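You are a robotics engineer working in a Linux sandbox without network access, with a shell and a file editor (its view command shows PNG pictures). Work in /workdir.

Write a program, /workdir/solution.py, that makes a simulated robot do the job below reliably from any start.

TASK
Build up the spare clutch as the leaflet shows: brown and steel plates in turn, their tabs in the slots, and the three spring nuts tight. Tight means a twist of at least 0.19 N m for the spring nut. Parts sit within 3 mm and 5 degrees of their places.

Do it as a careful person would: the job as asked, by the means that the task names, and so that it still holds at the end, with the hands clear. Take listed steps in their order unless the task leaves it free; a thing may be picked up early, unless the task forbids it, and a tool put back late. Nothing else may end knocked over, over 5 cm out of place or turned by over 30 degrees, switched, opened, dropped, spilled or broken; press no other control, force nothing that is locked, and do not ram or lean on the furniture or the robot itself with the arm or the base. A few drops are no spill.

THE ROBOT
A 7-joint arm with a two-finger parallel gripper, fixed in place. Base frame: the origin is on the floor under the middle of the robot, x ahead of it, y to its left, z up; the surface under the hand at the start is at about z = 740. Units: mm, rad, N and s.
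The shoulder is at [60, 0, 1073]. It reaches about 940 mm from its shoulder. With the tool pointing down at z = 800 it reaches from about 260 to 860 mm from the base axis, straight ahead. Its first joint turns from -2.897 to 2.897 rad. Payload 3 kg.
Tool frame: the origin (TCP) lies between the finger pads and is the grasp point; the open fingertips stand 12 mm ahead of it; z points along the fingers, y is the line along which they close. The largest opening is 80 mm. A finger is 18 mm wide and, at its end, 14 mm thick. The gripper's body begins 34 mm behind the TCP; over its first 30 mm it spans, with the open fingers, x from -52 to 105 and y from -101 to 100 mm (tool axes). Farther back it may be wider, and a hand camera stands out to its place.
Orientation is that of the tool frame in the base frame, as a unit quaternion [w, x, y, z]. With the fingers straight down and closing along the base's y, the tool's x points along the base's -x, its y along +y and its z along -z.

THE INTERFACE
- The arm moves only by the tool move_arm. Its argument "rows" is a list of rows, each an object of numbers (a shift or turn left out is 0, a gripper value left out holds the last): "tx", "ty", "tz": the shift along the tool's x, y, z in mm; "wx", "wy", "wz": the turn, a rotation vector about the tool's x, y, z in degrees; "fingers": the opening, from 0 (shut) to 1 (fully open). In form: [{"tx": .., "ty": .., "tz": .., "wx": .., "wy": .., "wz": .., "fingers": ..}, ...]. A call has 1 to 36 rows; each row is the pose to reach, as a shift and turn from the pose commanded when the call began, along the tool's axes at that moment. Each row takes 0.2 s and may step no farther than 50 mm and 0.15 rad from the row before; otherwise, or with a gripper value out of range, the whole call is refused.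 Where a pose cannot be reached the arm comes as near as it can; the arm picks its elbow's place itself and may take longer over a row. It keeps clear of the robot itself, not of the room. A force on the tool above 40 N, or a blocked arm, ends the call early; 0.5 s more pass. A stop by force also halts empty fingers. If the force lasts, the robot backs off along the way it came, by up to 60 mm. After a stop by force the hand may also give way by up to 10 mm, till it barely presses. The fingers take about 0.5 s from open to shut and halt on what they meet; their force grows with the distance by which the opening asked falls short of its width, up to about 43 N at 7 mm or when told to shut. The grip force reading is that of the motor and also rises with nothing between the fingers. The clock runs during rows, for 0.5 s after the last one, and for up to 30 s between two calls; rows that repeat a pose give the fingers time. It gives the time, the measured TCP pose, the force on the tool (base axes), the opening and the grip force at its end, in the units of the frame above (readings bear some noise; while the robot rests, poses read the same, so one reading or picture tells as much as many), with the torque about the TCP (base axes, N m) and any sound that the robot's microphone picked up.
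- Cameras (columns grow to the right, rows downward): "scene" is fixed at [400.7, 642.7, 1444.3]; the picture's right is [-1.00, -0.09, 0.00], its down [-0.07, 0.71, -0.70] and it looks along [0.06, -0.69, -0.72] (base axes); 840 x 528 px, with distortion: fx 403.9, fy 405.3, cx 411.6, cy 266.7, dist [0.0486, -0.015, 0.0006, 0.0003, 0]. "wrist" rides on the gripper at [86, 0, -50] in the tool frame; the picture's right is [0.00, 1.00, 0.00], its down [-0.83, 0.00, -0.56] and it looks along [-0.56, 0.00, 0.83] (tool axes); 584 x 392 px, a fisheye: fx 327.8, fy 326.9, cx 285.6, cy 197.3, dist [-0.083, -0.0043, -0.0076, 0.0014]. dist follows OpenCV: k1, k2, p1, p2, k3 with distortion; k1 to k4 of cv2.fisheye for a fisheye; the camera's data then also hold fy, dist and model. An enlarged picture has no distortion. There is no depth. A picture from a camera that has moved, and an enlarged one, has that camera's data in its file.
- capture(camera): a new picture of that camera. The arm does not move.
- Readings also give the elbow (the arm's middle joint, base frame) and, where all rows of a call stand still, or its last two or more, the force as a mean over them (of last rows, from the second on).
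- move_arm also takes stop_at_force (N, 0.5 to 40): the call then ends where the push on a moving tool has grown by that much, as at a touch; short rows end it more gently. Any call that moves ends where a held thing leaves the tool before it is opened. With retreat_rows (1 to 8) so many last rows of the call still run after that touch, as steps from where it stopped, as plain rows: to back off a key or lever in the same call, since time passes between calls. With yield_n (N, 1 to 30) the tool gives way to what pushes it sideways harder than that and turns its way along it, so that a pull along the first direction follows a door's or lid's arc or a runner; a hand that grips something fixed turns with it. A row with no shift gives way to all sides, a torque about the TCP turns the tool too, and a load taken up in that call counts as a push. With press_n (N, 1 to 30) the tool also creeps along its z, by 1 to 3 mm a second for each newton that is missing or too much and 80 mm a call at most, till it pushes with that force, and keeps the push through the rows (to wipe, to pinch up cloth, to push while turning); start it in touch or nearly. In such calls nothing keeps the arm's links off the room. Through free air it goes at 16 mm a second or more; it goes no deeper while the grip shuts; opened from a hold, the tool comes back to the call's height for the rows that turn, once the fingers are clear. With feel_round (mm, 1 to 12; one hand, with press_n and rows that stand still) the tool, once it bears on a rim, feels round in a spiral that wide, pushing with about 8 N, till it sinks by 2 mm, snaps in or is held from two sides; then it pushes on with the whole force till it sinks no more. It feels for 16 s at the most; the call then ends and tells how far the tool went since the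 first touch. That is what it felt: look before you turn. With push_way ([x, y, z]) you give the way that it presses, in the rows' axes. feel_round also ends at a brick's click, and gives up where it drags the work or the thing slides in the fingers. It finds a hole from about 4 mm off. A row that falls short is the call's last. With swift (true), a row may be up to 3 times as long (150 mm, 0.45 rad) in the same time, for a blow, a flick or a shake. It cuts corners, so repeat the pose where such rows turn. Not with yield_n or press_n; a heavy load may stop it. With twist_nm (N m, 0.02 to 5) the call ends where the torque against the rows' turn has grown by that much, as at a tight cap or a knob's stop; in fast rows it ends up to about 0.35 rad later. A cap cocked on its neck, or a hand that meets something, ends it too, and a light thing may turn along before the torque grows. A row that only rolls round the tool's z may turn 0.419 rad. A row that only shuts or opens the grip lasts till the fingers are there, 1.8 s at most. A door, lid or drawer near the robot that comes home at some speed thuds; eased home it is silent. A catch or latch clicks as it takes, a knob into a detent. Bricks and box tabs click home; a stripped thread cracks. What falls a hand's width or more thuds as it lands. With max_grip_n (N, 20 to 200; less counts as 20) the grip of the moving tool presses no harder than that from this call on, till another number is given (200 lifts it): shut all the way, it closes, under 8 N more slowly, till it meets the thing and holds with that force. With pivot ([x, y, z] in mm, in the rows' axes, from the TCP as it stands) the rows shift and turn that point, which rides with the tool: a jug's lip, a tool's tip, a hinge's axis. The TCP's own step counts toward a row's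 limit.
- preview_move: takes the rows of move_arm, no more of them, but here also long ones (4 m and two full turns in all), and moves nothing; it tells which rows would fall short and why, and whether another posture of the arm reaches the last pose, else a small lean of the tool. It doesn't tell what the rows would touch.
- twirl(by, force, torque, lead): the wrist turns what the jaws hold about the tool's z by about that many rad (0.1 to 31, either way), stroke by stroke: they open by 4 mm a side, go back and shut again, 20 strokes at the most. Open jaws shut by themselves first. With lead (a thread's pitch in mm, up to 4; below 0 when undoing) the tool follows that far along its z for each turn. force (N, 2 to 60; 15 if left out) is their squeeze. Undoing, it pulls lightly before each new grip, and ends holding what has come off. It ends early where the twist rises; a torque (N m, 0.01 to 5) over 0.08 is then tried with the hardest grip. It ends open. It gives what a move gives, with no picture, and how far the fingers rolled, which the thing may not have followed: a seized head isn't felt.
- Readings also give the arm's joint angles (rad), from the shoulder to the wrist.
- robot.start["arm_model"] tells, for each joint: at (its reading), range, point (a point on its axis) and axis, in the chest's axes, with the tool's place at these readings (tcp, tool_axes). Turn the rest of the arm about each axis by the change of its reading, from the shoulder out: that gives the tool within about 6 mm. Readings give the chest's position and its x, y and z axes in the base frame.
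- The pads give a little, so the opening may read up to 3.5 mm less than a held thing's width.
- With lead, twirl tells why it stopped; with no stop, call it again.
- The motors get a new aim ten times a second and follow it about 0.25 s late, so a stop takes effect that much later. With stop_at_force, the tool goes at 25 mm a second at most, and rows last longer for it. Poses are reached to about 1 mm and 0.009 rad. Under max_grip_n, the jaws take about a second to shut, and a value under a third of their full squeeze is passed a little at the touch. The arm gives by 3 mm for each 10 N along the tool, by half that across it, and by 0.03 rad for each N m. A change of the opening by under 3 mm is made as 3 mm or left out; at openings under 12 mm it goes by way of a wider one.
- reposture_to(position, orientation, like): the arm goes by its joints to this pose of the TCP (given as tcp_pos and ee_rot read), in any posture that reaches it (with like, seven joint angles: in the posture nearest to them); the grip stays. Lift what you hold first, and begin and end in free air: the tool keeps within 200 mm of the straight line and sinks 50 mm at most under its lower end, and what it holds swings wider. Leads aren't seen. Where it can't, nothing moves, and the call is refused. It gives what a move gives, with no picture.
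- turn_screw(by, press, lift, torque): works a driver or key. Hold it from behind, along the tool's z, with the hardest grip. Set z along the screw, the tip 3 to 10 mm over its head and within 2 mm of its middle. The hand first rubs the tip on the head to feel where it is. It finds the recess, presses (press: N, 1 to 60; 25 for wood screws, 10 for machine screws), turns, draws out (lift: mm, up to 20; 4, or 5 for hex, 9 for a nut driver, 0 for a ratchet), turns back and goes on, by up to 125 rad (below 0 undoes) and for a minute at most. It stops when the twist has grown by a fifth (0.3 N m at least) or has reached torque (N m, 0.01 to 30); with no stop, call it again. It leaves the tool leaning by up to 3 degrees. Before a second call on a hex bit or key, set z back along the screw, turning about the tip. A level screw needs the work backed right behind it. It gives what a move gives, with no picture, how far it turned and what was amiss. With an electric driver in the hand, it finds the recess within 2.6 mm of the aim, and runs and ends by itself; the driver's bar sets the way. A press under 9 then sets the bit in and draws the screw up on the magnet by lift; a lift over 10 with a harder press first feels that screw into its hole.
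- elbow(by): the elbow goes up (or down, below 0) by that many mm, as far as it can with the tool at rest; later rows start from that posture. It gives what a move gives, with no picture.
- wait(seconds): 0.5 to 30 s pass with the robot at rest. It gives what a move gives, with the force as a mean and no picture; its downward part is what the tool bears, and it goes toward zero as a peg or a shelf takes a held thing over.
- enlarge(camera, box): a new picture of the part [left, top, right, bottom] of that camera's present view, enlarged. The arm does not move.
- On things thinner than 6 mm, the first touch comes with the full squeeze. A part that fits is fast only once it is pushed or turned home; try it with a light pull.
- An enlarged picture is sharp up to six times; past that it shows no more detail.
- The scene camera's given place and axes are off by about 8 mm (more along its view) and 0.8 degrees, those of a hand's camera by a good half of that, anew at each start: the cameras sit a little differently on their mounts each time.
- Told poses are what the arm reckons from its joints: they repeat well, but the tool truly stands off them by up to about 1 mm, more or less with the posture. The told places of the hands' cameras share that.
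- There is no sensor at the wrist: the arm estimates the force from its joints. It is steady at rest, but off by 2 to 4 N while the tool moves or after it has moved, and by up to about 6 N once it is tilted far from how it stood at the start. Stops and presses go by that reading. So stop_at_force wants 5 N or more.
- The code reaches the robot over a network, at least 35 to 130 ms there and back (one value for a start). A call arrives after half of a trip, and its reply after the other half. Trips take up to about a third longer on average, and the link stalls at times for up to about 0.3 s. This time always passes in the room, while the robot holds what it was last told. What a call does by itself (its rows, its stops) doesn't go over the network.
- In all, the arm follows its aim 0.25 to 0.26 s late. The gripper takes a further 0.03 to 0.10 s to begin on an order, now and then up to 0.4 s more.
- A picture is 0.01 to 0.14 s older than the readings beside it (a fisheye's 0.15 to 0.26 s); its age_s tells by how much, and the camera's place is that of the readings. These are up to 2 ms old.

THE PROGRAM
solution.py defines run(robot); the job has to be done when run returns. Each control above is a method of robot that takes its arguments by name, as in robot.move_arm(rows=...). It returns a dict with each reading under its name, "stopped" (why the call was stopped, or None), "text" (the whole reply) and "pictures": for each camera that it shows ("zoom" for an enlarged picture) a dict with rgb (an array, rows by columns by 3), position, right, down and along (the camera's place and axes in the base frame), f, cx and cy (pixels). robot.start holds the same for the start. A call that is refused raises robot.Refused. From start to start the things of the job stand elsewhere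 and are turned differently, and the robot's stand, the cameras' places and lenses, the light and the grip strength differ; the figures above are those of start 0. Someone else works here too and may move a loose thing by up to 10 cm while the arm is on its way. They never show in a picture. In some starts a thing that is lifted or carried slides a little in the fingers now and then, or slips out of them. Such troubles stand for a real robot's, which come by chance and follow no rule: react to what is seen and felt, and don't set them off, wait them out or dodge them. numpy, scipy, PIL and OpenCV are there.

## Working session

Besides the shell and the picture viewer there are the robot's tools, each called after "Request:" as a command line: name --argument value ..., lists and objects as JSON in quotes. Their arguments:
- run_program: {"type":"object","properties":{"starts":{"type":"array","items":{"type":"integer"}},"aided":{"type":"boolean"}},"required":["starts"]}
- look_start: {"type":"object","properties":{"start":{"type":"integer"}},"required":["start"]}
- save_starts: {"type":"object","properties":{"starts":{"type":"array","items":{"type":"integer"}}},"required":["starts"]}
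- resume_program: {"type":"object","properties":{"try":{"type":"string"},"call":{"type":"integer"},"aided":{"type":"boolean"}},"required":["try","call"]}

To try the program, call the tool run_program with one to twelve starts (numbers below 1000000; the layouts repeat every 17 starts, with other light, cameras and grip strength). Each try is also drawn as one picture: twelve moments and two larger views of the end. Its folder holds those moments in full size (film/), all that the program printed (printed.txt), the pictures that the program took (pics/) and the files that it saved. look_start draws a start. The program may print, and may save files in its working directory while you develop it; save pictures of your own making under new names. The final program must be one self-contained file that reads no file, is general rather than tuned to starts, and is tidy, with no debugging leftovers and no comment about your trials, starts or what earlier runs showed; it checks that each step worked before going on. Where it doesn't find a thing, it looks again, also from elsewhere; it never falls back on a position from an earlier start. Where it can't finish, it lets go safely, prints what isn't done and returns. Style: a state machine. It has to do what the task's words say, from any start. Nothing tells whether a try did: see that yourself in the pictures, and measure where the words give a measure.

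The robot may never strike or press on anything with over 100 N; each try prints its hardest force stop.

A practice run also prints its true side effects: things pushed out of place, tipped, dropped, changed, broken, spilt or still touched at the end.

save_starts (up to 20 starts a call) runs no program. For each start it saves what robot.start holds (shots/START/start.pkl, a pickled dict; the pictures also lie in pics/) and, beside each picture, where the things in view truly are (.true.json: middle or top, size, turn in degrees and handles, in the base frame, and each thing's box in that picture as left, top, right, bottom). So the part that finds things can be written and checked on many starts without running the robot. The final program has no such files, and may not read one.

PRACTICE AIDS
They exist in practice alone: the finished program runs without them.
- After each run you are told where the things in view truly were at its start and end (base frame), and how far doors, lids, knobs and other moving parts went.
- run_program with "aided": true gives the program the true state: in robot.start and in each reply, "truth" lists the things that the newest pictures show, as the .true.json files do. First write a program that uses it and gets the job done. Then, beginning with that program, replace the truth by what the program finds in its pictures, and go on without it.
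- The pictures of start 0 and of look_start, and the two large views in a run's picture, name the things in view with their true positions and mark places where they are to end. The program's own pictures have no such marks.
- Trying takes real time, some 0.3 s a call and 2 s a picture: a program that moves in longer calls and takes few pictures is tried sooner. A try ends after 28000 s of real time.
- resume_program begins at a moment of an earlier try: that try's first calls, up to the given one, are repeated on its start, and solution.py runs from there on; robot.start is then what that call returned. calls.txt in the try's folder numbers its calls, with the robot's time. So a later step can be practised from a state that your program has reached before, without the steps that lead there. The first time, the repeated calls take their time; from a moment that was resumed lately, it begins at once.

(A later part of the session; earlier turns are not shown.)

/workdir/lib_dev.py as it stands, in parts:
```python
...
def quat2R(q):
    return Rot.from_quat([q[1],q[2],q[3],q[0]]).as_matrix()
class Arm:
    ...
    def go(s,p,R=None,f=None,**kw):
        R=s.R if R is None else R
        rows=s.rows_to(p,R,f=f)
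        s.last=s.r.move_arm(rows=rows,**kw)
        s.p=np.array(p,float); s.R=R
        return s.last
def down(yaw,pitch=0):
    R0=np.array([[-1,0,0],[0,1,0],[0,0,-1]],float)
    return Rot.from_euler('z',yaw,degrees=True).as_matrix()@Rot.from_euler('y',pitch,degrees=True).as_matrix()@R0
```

View /workdir/tmp/leaf.png

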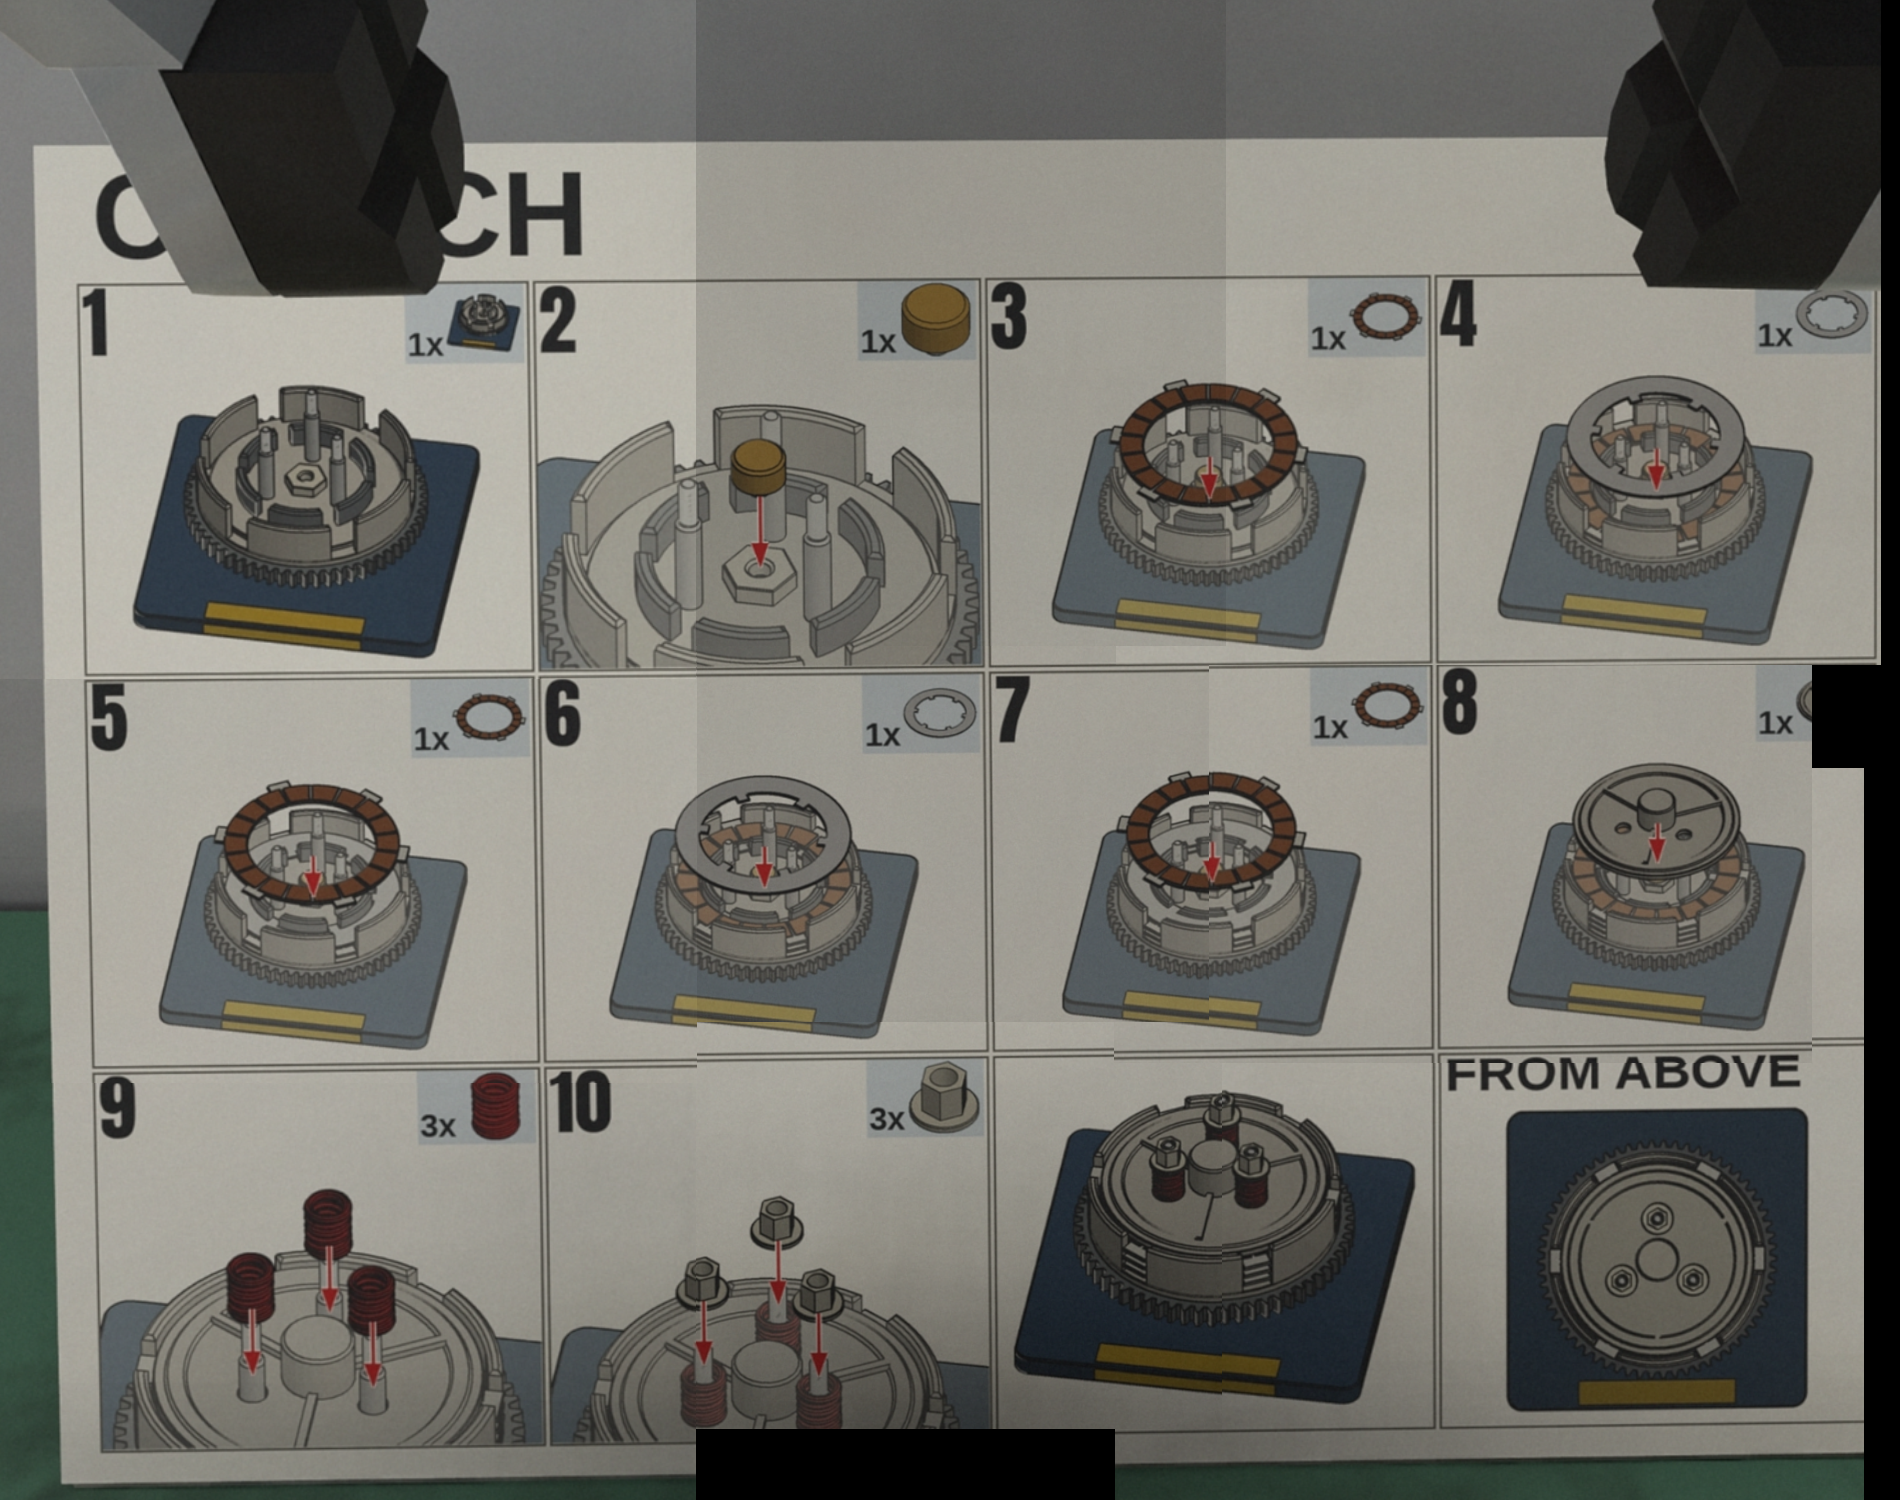

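```bash
cd /workdir; cat >> lib_dev.py <<'EOF'
CAMP=np.array([86,0,-50.])
def fish_project(pic,P):
    R=np.array([pic['right'],pic['down'],pic['along']],float)
    q=(np.atleast_2d(P)-np.array(pic['position']))@R.T
    r=np.hypot(q[:,0],q[:,1]); th=np.arctan2(r,q[:,2]); k=pic['dist']
    d=th*(1+k[0]*th**2+k[1]*th**4+k[2]*th**6+k[3]*th**8)/np.maximum(r,1e-9)
    return np.c_[pic['cx']+pic['f']*q[:,0]*d,pic['cy']+pic['fy']*q[:,1]*d]
def cam_now(a):
    p0=a.r.start['pictures']['wrist']; R0=quat2R(a.r.start['ee_rot']); t0=np.array(a.r.start['tcp_pos'])
    R=quat2R(a.last['ee_rot']); t=np.array(a.last['tcp_pos'])
    c=dict(p0); c['position']=t+R@R0.T@(p0['position']-t0)
    for k in ('right','down','along'): c[k]=R@R0.T@p0[k]
    return c
def zoom(a,P,rad):
    c=cam_now(a); P=np.array(P,float)
    uv=fish_project(c,P)[0]; h=c['f']*rad/np.linalg.norm(P-c['position'])
    box=[max(0,uv[0]-h),max(0,uv[1]-h),min(583,uv[0]+h),min(391,uv[1]+h)]
    return a.r.enlarge(camera='wrist',box=[int(round(v)) for v in box])['pictures']['zoom']
def look(a,P,dist,yaw,pitch,f=None):
    R=down(yaw,pitch); al=R@np.array([-.56,0,.83]); al/=np.linalg.norm(al)
    a.go(np.array(P)-al*dist-R@CAMP,R,f=f)
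    a.last=a.r.wait(seconds=0.5)
EOF
cat lib_dev.py > solution.py; cat >> solution.py <<'EOF'
def run(robot):
    a=Arm(robot)
    B=[573,-10,795]
    look(a,B,230,0,33); zoom(a,B,85); zoom(a,B,35)
    look(a,B,200,0,0); zoom(a,B,85); zoom(a,B,35)
    look(a,B,220,60,-25); zoom(a,B,85); zoom(a,B,35)
    look(a,B,200,-60,0); zoom(a,B,85); zoom(a,B,35)
    for P in ([405,203,758],[548,232,758],[636,-199,767],[590,-343,758]):
        look(a,P,200,0,33); zoom(a,P,65)
        look(a,P,190,0,0); zoom(a,P,65)
    for P in ([591,-349,756],[513,-133,758],[428,-136,754]):
        a.go(a.p+[0,0,60]);look(a,P,160,0,0); zoom(a,P,25)
    a.go(a.p+[0,0,100]);
    look(a,[515,-268,750],400,0,20); zoom(a,[515,-268,750],190)
    a.go(a.p,f=0.2); a.last=robot.wait(seconds=1)
    robot.capture(camera='wrist')
    robot.enlarge(camera='wrist',box=[190,260,380,391])
EOF
```

```text
(no output)
```

Request:
run_program --starts '[0]'

```text
start 0: the program ran to its end; ended at 57 s after 60 calls; force stops 0; side effects: none; picture: runs/005_start0/film.png
truly, at the start (base frame, mm): clutch basket middle [573.0, -10.0, 785.0], turned -180.0 degrees; brown friction plate middle [405.0, 203.0, 758.0], turned -79.0 degrees; steel clutch plate middle [376.0, 347.0, 758.0], turned -79.0 degrees; brown friction plate middle [520.0, 375.0, 758.0], turned -79.0 degrees; steel clutch plate middle [548.0, 232.0, 758.0], turned -79.0 degrees; brown friction plate middle [590.0, -343.0, 758.0], turned -90.0 degrees; clutch pusher middle [591.0, -349.0, 756.0], turned -95.0 degrees; pressure plate middle [636.0, -199.0, 767.0], turned 97.0 degrees; red clutch spring middle [367.0, -141.0, 758.0], turned 73.0 degrees; red clutch spring middle [513.0, -133.0, 758.0], turned -79.0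 degrees; red clutch spring middle [523.0, -428.0, 749.0], turned 24.0 degrees; spring nut middle [428.0, -136.0, 754.0], turned -56.0 degrees; spring nut middle [466.0, -359.0, 754.0], turned 66.0 degrees; spring nut middle [450.0, -210.0, 754.0], turned 104.0 degrees; clutch plate board middle [462.0, 289.0, 748.0], turned -79.0 degrees
truly, at the end (base frame, mm): clutch basket middle [573.0, -10.0, 785.0], turned -180.0 degrees; brown friction plate middle [405.0, 203.0, 758.0], turned -79.0 degrees; steel clutch plate middle [376.0, 347.0, 758.0], turned -79.0 degrees; brown friction plate middle [520.0, 375.0, 758.0], turned -79.0 degrees; steel clutch plate middle [548.0, 232.0, 758.0], turned -79.0 degrees; brown friction plate middle [590.0, -343.0, 758.0], turned -90.0 degrees; clutch pusher middle [591.0, -349.0, 756.0], turned -95.0 degrees; pressure plate middle [636.0, -199.0, 767.0], turned 97.0 degrees; red clutch spring middle [367.0, -141.0, 758.0], turned 73.0 degrees; red clutch spring middle [513.0, -133.0, 758.0], turned -79.0 degrees; red clutch spring middle [523.0, -428.0, 749.0], turned 24.0 degrees; spring nut middle [428.0, -136.0, 754.0], turned -56.0 degrees; spring nut middle [466.0, -359.0, 754.0], turned 66.0 degrees; spring nut middle [450.0, -210.0, 754.0], turned 104.0 degrees; yellow nut driver middle [397.0, -303.0, 764.0], turned -90.0 degrees; clutch spring board middle [515.0, -268.0, 750.0], turned -90.0 degrees
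```

```bash
cd /workdir; cat > mont.py <<'EOF'
import sys,cv2,numpy as np,glob
def mont(fs,out,cols=3,size=584,gain=True):
    ims=[]
    for f in fs:
        im=cv2.imread(f) if isinstance(f,str) else f
        s=size/max(im.shape[:2]); im=cv2.resize(im,None,fx=s,fy=s,interpolation=cv2.INTER_AREA if s<1 else cv2.INTER_CUBIC)
        if gain: im=np.clip(im*min(2.5,235/max(1,np.percentile(im,99.5))),0,255).astype(np.uint8)
        c=np.zeros((size,size,3),np.uint8); c[:im.shape[0],:im.shape[1]]=im[:size,:size]
        if isinstance(f,str): cv2.putText(c,f.split('/')[-1][:-4],(5,18),0,0.55,(0,255,255),1)
        ims.append(c)
    while len(ims)%cols: ims.append(np.zeros_like(ims[0]))
    cv2.imwrite(out,np.vstack([np.hstack(ims[i:i+cols]) for i in range(0,len(ims),cols)]))
if __name__=='__main__':
    mont(sys.argv[3:],'tmp/m.png',int(sys.argv[1]),int(sys.argv[2]))
EOF
ls runs/005_start0/pics/*zoom.png | tr '\n' ' '; python3 mont.py 3 584 $(ls runs/005_start0/pics/*zoom.png | head -8)
```

```text
runs/005_start0/pics/003_zoom.png runs/005_start0/pics/004_zoom.png runs/005_start0/pics/008_zoom.png runs/005_start0/pics/009_zoom.png runs/005_start0/pics/012_zoom.png runs/005_start0/pics/013_zoom.png runs/005_start0/pics/017_zoom.png runs/005_start0/pics/018_zoom.png runs/005_start0/pics/021_zoom.png runs/005_start0/pics/025_zoom.png runs/005_start0/pics/028_zoom.png runs/005_start0/pics/032_zoom.png runs/005_start0/pics/036_zoom.png runs/005_start0/pics/039_zoom.png runs/005_start0/pics/043_zoom.png runs/005_start0/pics/046_zoom.png runs/005_start0/pics/051_zoom.png runs/005_start0/pics/055_zoom.png runs/005_start0/pics/060_zoom.png runs/005_start0/pics/065_zoom.png runs/005_start0/pics/069_zoom.png 
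```

View /workdir/tmp/m.png

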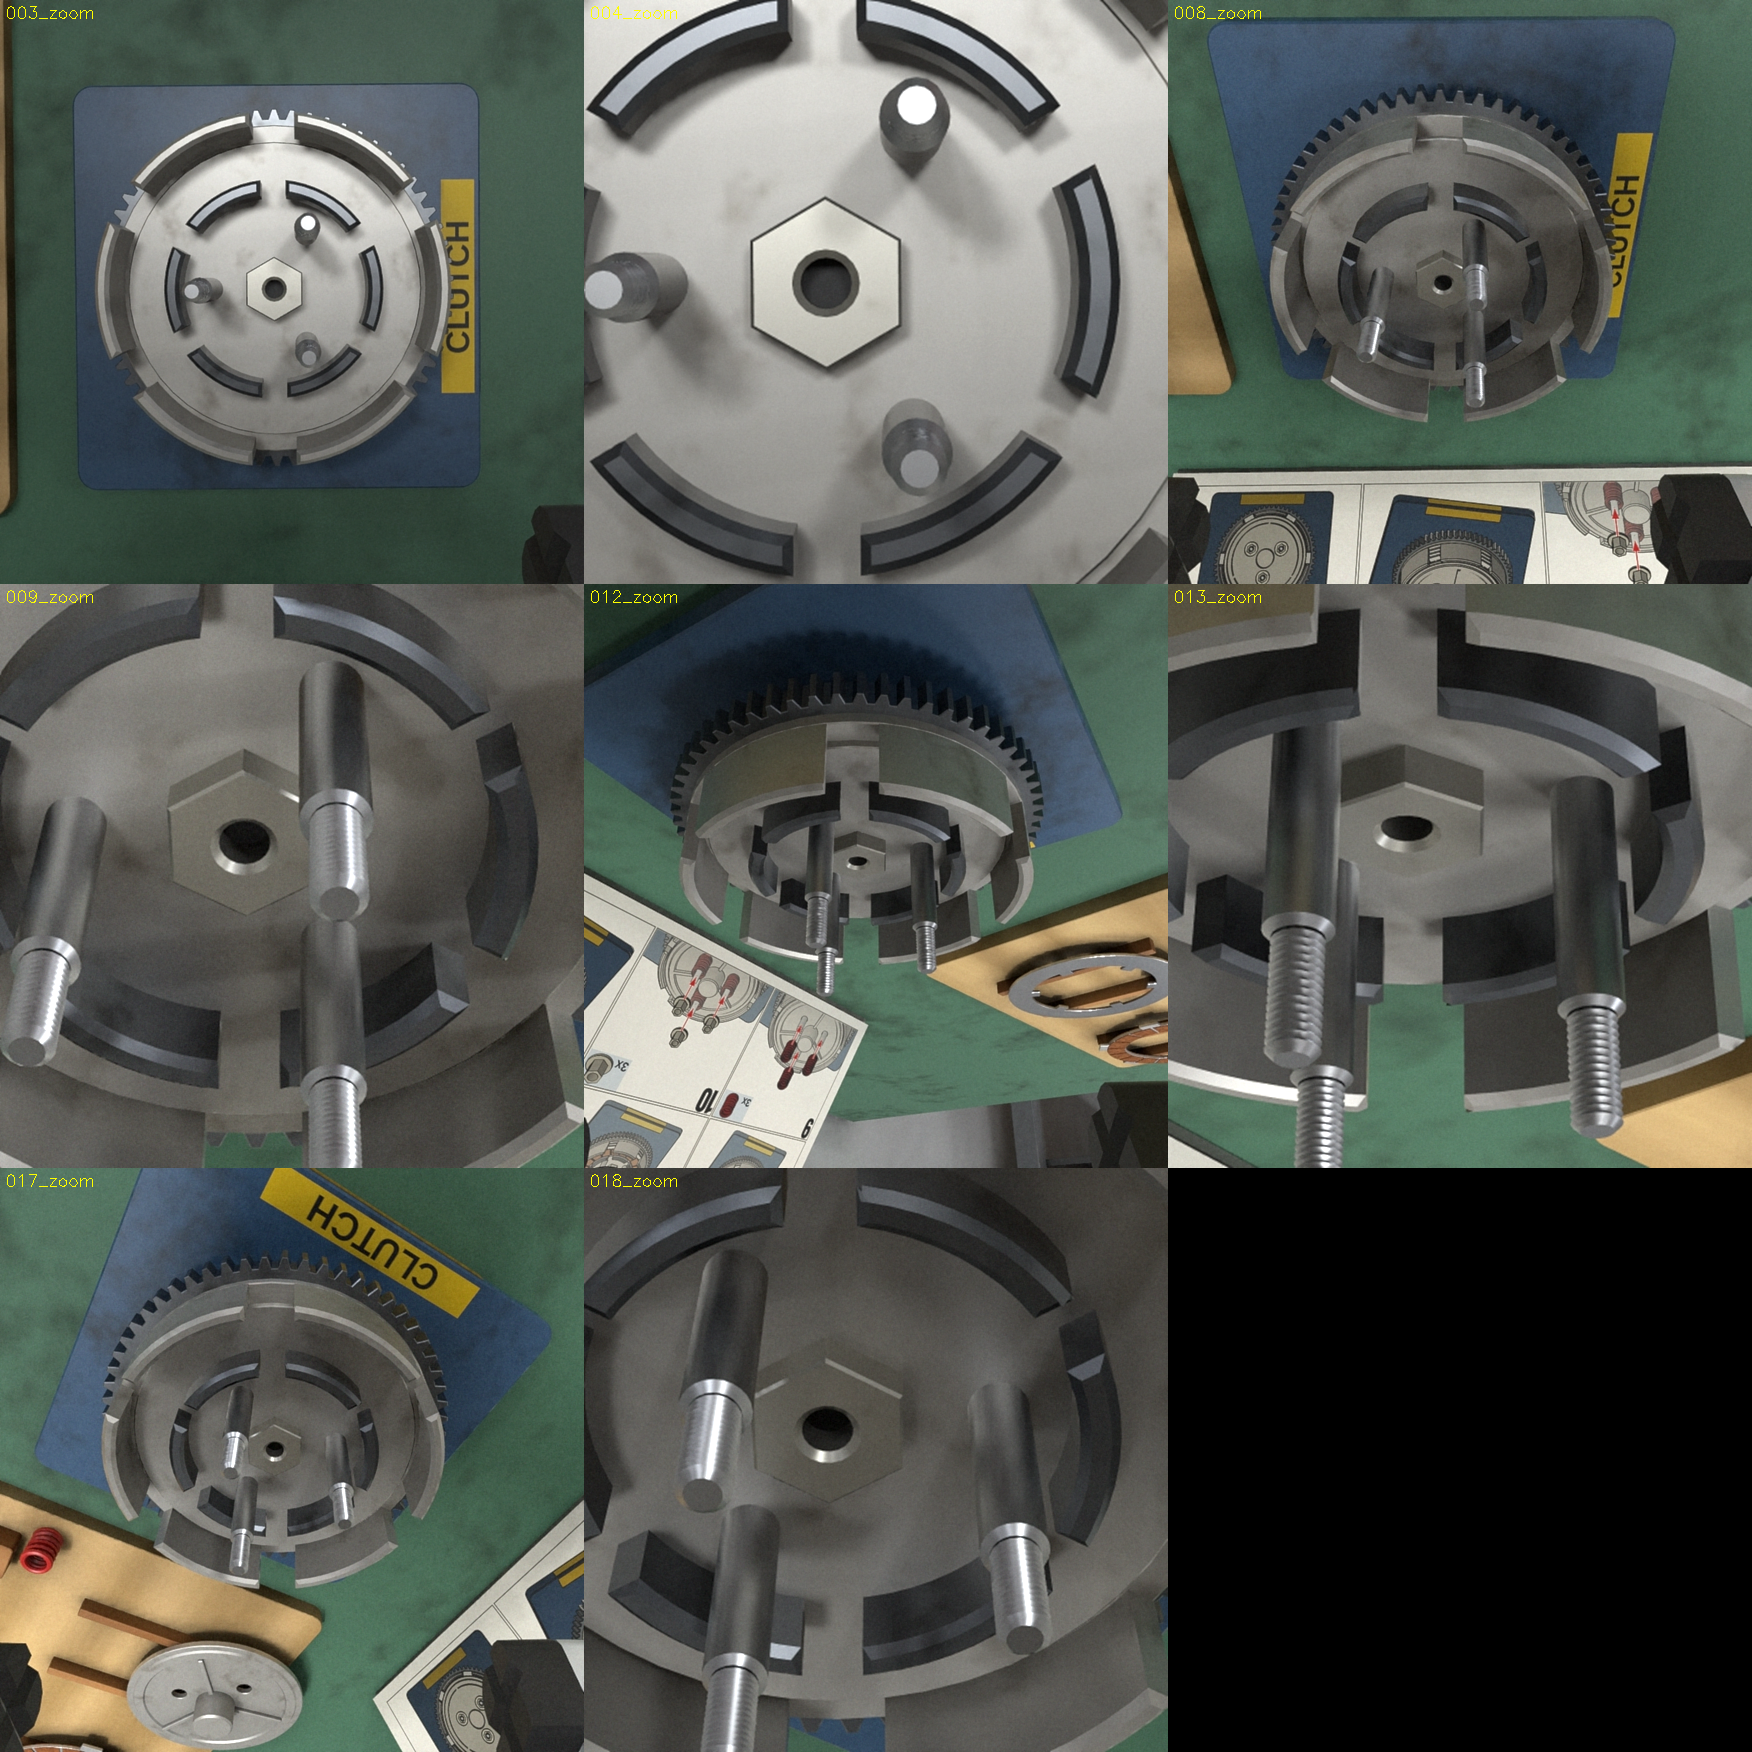

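```bash
cd /workdir; python3 mont.py 4 480 $(ls runs/005_start0/pics/*zoom.png | tail -13 | head -12); cp tmp/m.png tmp/m1.png; ls runs/005_start0/pics/*wrist.png;  python3 mont.py 2 584 $(ls runs/005_start0/pics/*zoom.png | tail -1) $(ls runs/005_start0/pics/*wrist.png | tail -1)
```

```text
runs/005_start0/pics/000_wrist.png
runs/005_start0/pics/068_wrist.png
```

View /workdir/tmp/m1.png

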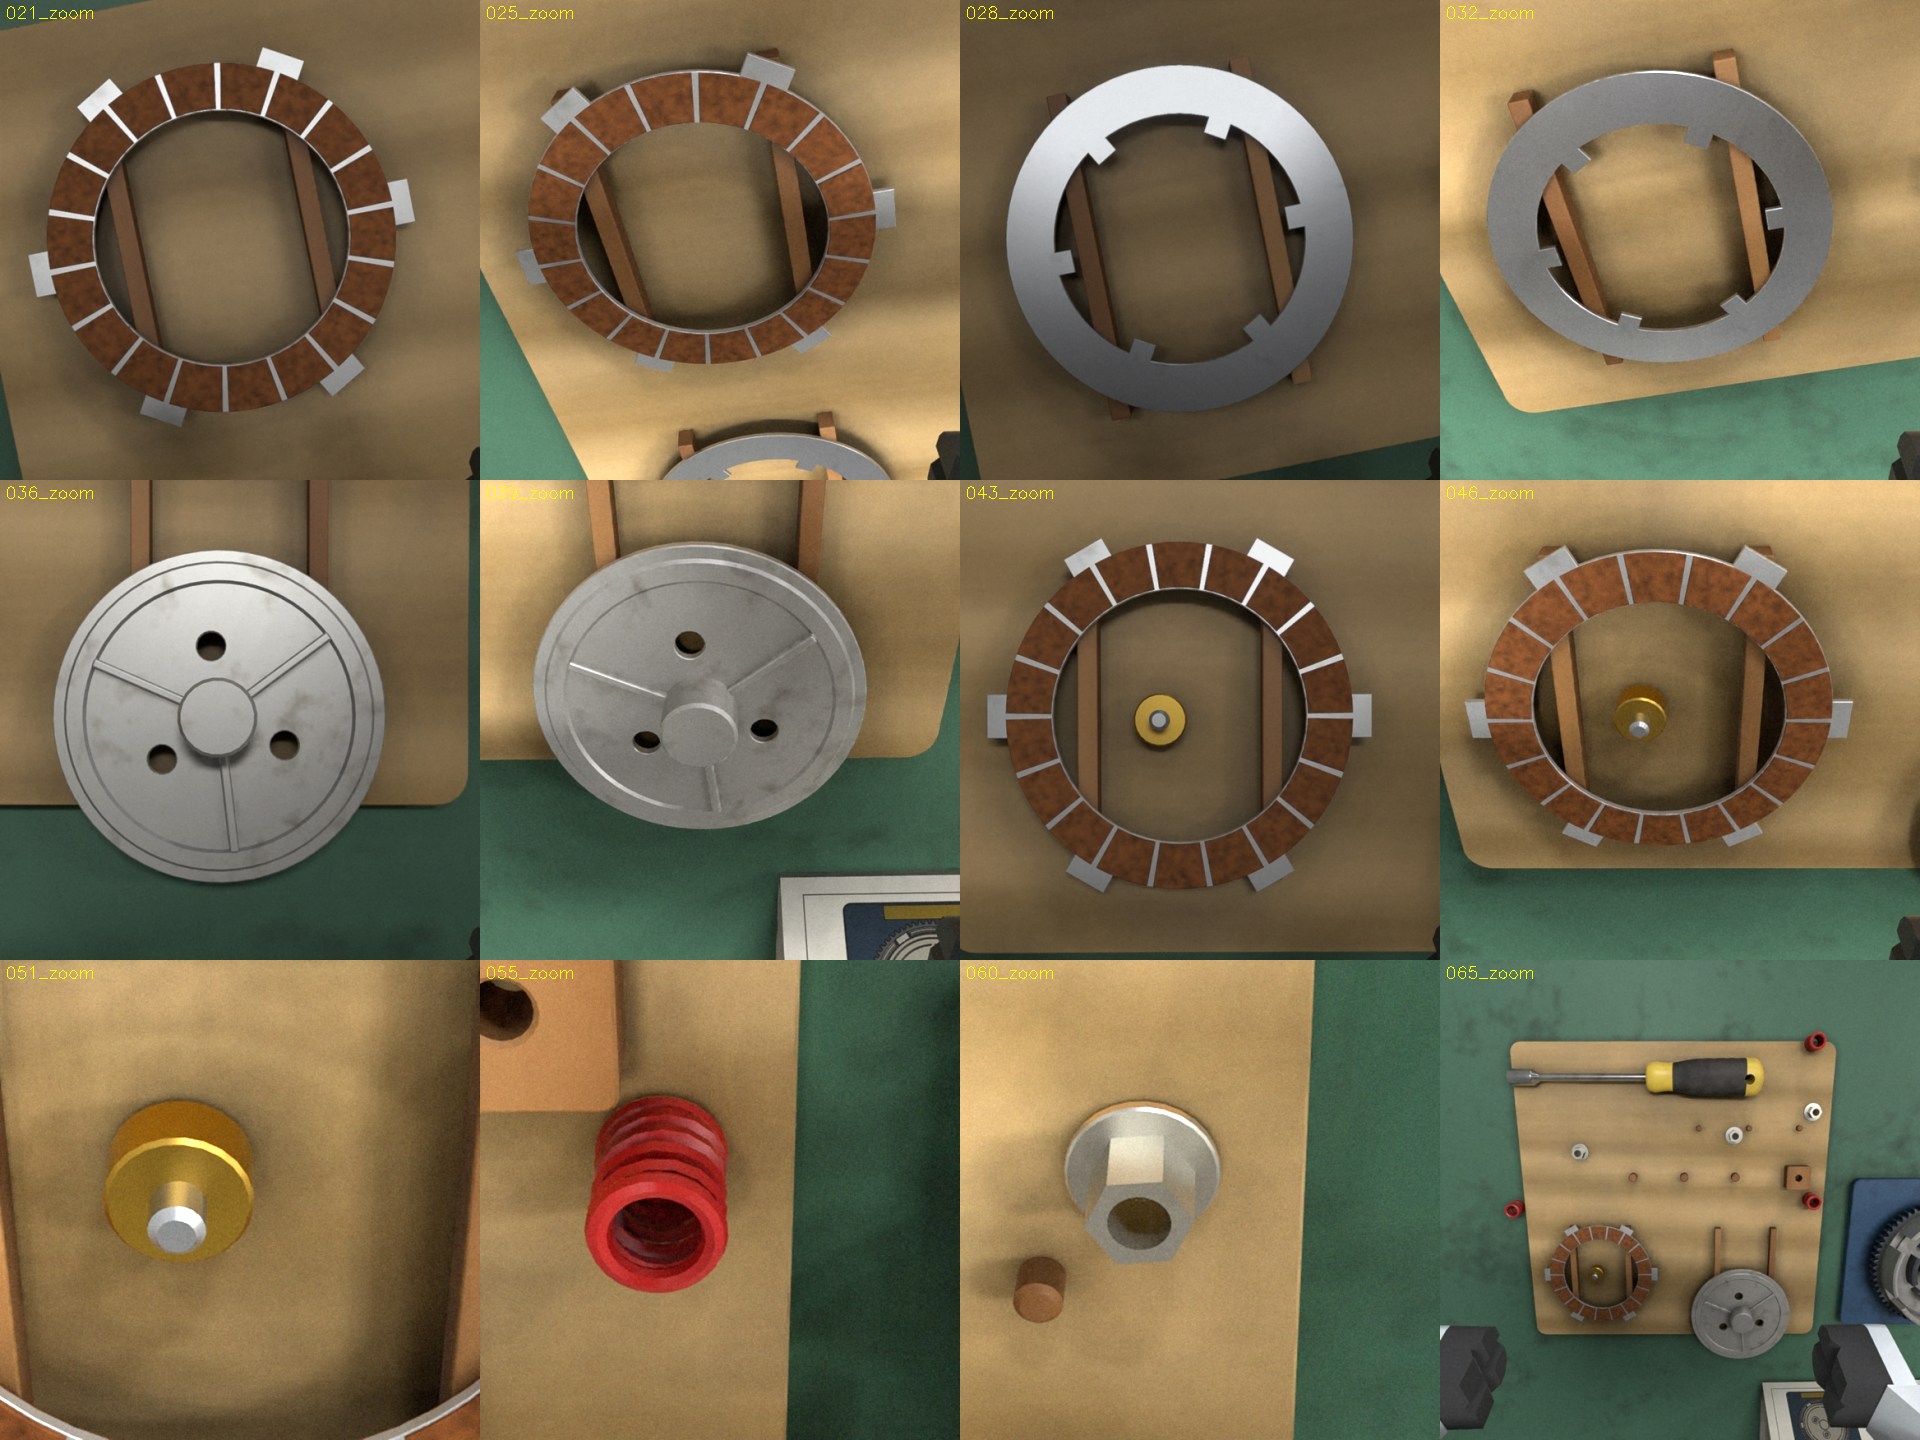

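View /workdir/tmp/m.png

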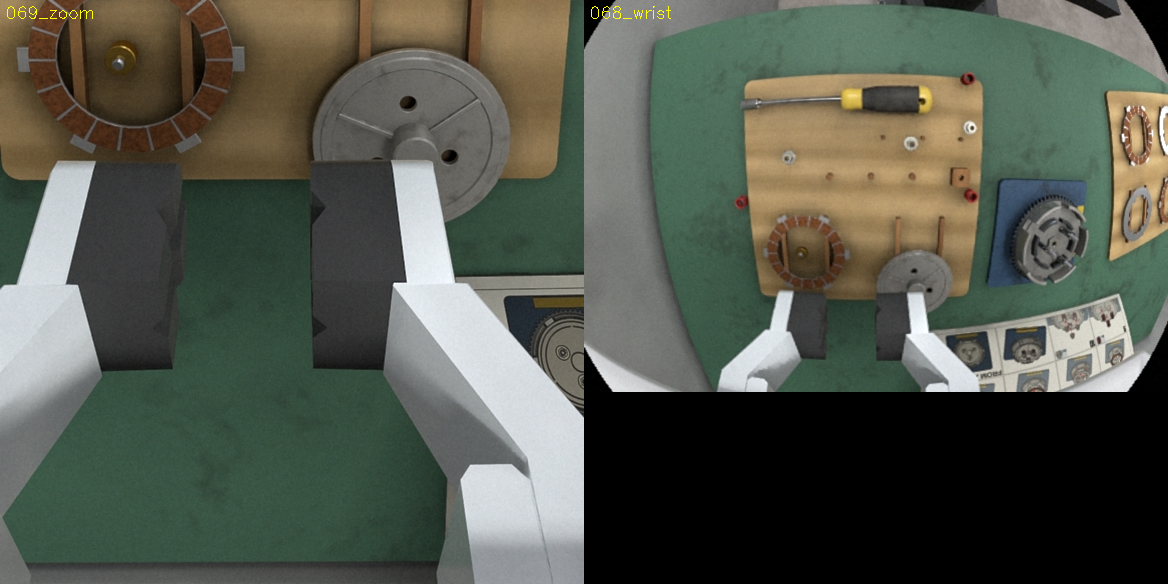

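```bash
cd /workdir; cat lib_dev.py > solution.py; cat >> solution.py <<'EOF'
def szoom(a,P,rad):
    c=a.r.start['pictures']['scene']; R=np.array([c['right'],c['down'],c['along']]); q=R@(np.array(P)-c['position'])
    u=c['cx']+c['f']*q[0]/q[2]; v=c['cy']+c['f']*q[1]/q[2]; h=c['f']*rad/q[2]
    a.r.enlarge(camera='scene',box=[int(u-1.6*h),int(v-h),int(u+1.6*h),int(v+h)])
def run(robot):
    a=Arm(robot)
    P=np.array([430,380,1230.])
    rx=lambda d:Rot.from_euler('x',d,degrees=True).as_matrix()
    a.go(P,down(0)); a.last=robot.wait(seconds=0.5)
    a.go(P,rx(39)@down(0)); a.last=robot.wait(seconds=0.5); print(a.last['text']);szoom(a,P,60)
    a.go(P,rx(39)@down(45)); a.last=robot.wait(seconds=0.5); print(a.last['text']);szoom(a,P,60)
    a.go(P,rx(39)@down(90)); a.last=robot.wait(seconds=0.5); print(a.last['text']);szoom(a,P,90);szoom(a,P,50)
    a.go(P,rx(39)@down(90),f=0); a.last=robot.wait(seconds=1); print(a.last['text']);szoom(a,P,50)
    a.go(P,rx(39)@down(0),f=0); a.last=robot.wait(seconds=1); print(a.last['text']);szoom(a,P,50)
    a.go(P,rx(100)@down(0),f=0.4); a.last=robot.wait(seconds=1); print(a.last['text']);szoom(a,P,50)
    a.go(P,down(0));
    a.go([500,100,1000],down(0))
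    for f in (0,0.2,0.5,1):
        a.go(a.p,f=f); a.last=robot.wait(seconds=1); print(a.last['finger_gap'])
        zoom(a,a.p+a.R@[0,f*40+4,0],22)
        zoom(a,a.p+a.R@[0,-f*40-4,0],22)
EOF
```

```text
(no output)
```

Request:
run_program --starts '[0]'

```text
start 0: the program ran to its end; ended at 41 s after 39 calls; force stops 0; side effects: none; picture: runs/006_start0/film.png
truly, at the start (base frame, mm): clutch basket middle [573.0, -10.0, 785.0], turned -180.0 degrees; brown friction plate middle [405.0, 203.0, 758.0], turned -79.0 degrees; steel clutch plate middle [376.0, 347.0, 758.0], turned -79.0 degrees; brown friction plate middle [520.0, 375.0, 758.0], turned -79.0 degrees; steel clutch plate middle [548.0, 232.0, 758.0], turned -79.0 degrees; brown friction plate middle [590.0, -343.0, 758.0], turned -90.0 degrees; clutch pusher middle [591.0, -349.0, 756.0], turned -95.0 degrees; pressure plate middle [636.0, -199.0, 767.0], turned 97.0 degrees; red clutch spring middle [367.0, -141.0, 758.0], turned 73.0 degrees; red clutch spring middle [513.0, -133.0, 758.0], turned -79.0 degrees; red clutch spring middle [523.0, -428.0, 749.0], turned 24.0 degrees; spring nut middle [428.0, -136.0, 754.0], turned -56.0 degrees; spring nut middle [466.0, -359.0, 754.0], turned 66.0 degrees; spring nut middle [450.0, -210.0, 754.0], turned 104.0 degrees; clutch plate board middle [462.0, 289.0, 748.0], turned -79.0 degrees
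truly, at the end (base frame, mm): clutch basket middle [573.0, -10.0, 785.0], turned -180.0 degrees; brown friction plate middle [405.0, 203.0, 758.0], turned -79.0 degrees; steel clutch plate middle [376.0, 347.0, 758.0], turned -79.0 degrees; brown friction plate middle [520.0, 375.0, 758.0], turned -79.0 degrees; steel clutch plate middle [548.0, 232.0, 758.0], turned -79.0 degrees; brown friction plate middle [590.0, -343.0, 758.0], turned -90.0 degrees; clutch pusher middle [591.0, -349.0, 756.0], turned -95.0 degrees; pressure plate middle [636.0, -199.0, 767.0], turned 97.0 degrees; red clutch spring middle [367.0, -141.0, 758.0], turned 73.0 degrees; red clutch spring middle [513.0, -133.0, 758.0], turned -79.0 degrees; red clutch spring middle [523.0, -428.0, 749.0], turned 24.0 degrees; spring nut middle [428.0, -136.0, 754.0], turned -56.0 degrees; spring nut middle [466.0, -359.0, 754.0], turned 66.0 degrees; spring nut middle [450.0, -210.0, 754.0], turned 104.0 degrees; clutch plate board middle [462.0, 289.0, 748.0], turned -79.0 degrees; clutch leaflet middle [822.0, 43.0, 873.0], turned -89.0 degrees
time: 6.1
tcp_pos: [429.5, 381.0, 1229.8]
ee_rot: [-0.001, 0.001, 0.943, 0.333]
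force: [-0.1, -1.4, 0.5]
mean force: [-0.14, -1.36, 0.53]
torque: [0.14, -0.04, 0.15]
finger_gap: 80.0
grasp_force: 0.0
joint angles: [0.609, -0.335, 0.051, 2.185, 0.677, 0.951, 0.356]
elbow: [36.0, -11.1, 1398.9]
chest position: [0.0, 0.1, 1073.0]
chest axes: [[1.0, 0.0, 0.0], [0.0, 1.0, 0.0], [0.0, 0.0, 1.0]]
time: 9.1
tcp_pos: [429.7, 380.4, 1229.7]
ee_rot: [0.126, -0.36, 0.871, 0.309]
force: [0.7, -0.6, -1.4]
mean force: [0.75, -0.58, -1.42]
torque: [0.24, 0.02, 0.26]
finger_gap: 80.0
grasp_force: 0.0
joint angles: [0.74, -0.337, -0.065, 2.189, 0.634, 0.93, -0.405]
elbow: [44.0, -22.0, 1398.0]
chest position: [0.0, 0.1, 1073.0]
chest axes: [[1.0, 0.0, 0.0], [0.0, 1.0, 0.0], [0.0, 0.0, 1.0]]
time: 12.1
tcp_pos: [429.9, 380.6, 1229.6]
ee_rot: [0.237, -0.666, 0.667, 0.236]
force: [-0.1, 0.4, -0.1]
mean force: [-0.07, 0.44, -0.1]
torque: [-0.06, 0.01, 0.02]
finger_gap: 80.0
grasp_force: 0.0
joint angles: [0.829, -0.342, -0.14, 2.196, 0.6, 0.908, -1.168]
elbow: [49.1, -29.0, 1398.0]
chest position: [0.0, 0.1, 1073.0]
chest axes: [[1.0, 0.0, 0.0], [0.0, 1.0, 0.0], [0.0, 0.0, 1.0]]
time: 15.1
tcp_pos: [429.9, 380.6, 1229.6]
ee_rot: [0.237, -0.666, 0.667, 0.236]
force: [-0.1, 0.4, -0.1]
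mean force: [-0.06, 0.44, -0.08]
torque: [-0.05, 0.0, 0.03]
finger_gap: 0.0
grasp_force: 33.4
joint angles: [0.829, -0.342, -0.14, 2.196, 0.6, 0.908, -1.168]
elbow: [49.1, -29.0, 1398.0]
chest position: [0.0, 0.1, 1073.0]
chest axes: [[1.0, 0.0, 0.0], [0.0, 1.0, 0.0], [0.0, 0.0, 1.0]]
time: 19.7
tcp_pos: [429.6, 380.5, 1230.0]
ee_rot: [-0.001, -0.001, 0.943, 0.334]
force: [-0.2, -0.8, 0.0]
mean force: [-0.19, -0.77, -0.01]
torque: [-0.06, -0.05, 0.07]
finger_gap: 0.0
grasp_force: 33.3
joint angles: [0.627, -0.335, 0.033, 2.185, 0.674, 0.951, 0.353]
elbow: [37.0, -13.0, 1398.9]
chest position: [0.0, 0.1, 1073.0]
chest axes: [[1.0, 0.0, 0.0], [0.0, 1.0, 0.0], [0.0, 0.0, 1.0]]
time: 23.7
tcp_pos: [430.1, 380.1, 1229.8]
ee_rot: [-0.001, -0.001, 0.643, 0.766]
force: [-1.1, -1.8, -2.5]
mean force: [-1.13, -1.78, -2.48]
torque: [0.26, -0.03, -0.03]
finger_gap: 32.0
grasp_force: 0.0
joint angles: [0.869, -0.326, -0.333, 2.47, 1.963, 1.18, -0.745]
elbow: [62.9, -38.0, 1397.1]
chest position: [0.0, 0.1, 1073.0]
chest axes: [[1.0, 0.0, 0.0], [0.0, 1.0, 0.0], [0.0, 0.0, 1.0]]
0.0
16.0
40.0
80.0
```

```bash
cd /workdir; python3 - <<'EOF'
import cv2,glob,numpy as np
from mont import mont
fs=sorted(glob.glob('runs/006_start0/pics/*zoom.png'))
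ims=[cv2.resize(cv2.imread(f),(640,400)) for f in fs[:7]]
ims=[np.clip(255*(i/255.)**0.6,0,255).astype(np.uint8) for i in ims]
while len(ims)%3: ims.append(ims[0]*0)
cv2.imwrite('tmp/m1.png',np.vstack([np.hstack(ims[i:i+3]) for i in range(0,9,3)]))
ims=[np.clip(255*(cv2.imread(f)/255.)**0.55,0,255).astype(np.uint8) for f in fs[7:]]
mont(ims,'tmp/m.png',4,480,False)
EOF
```

```text
(no output)
```

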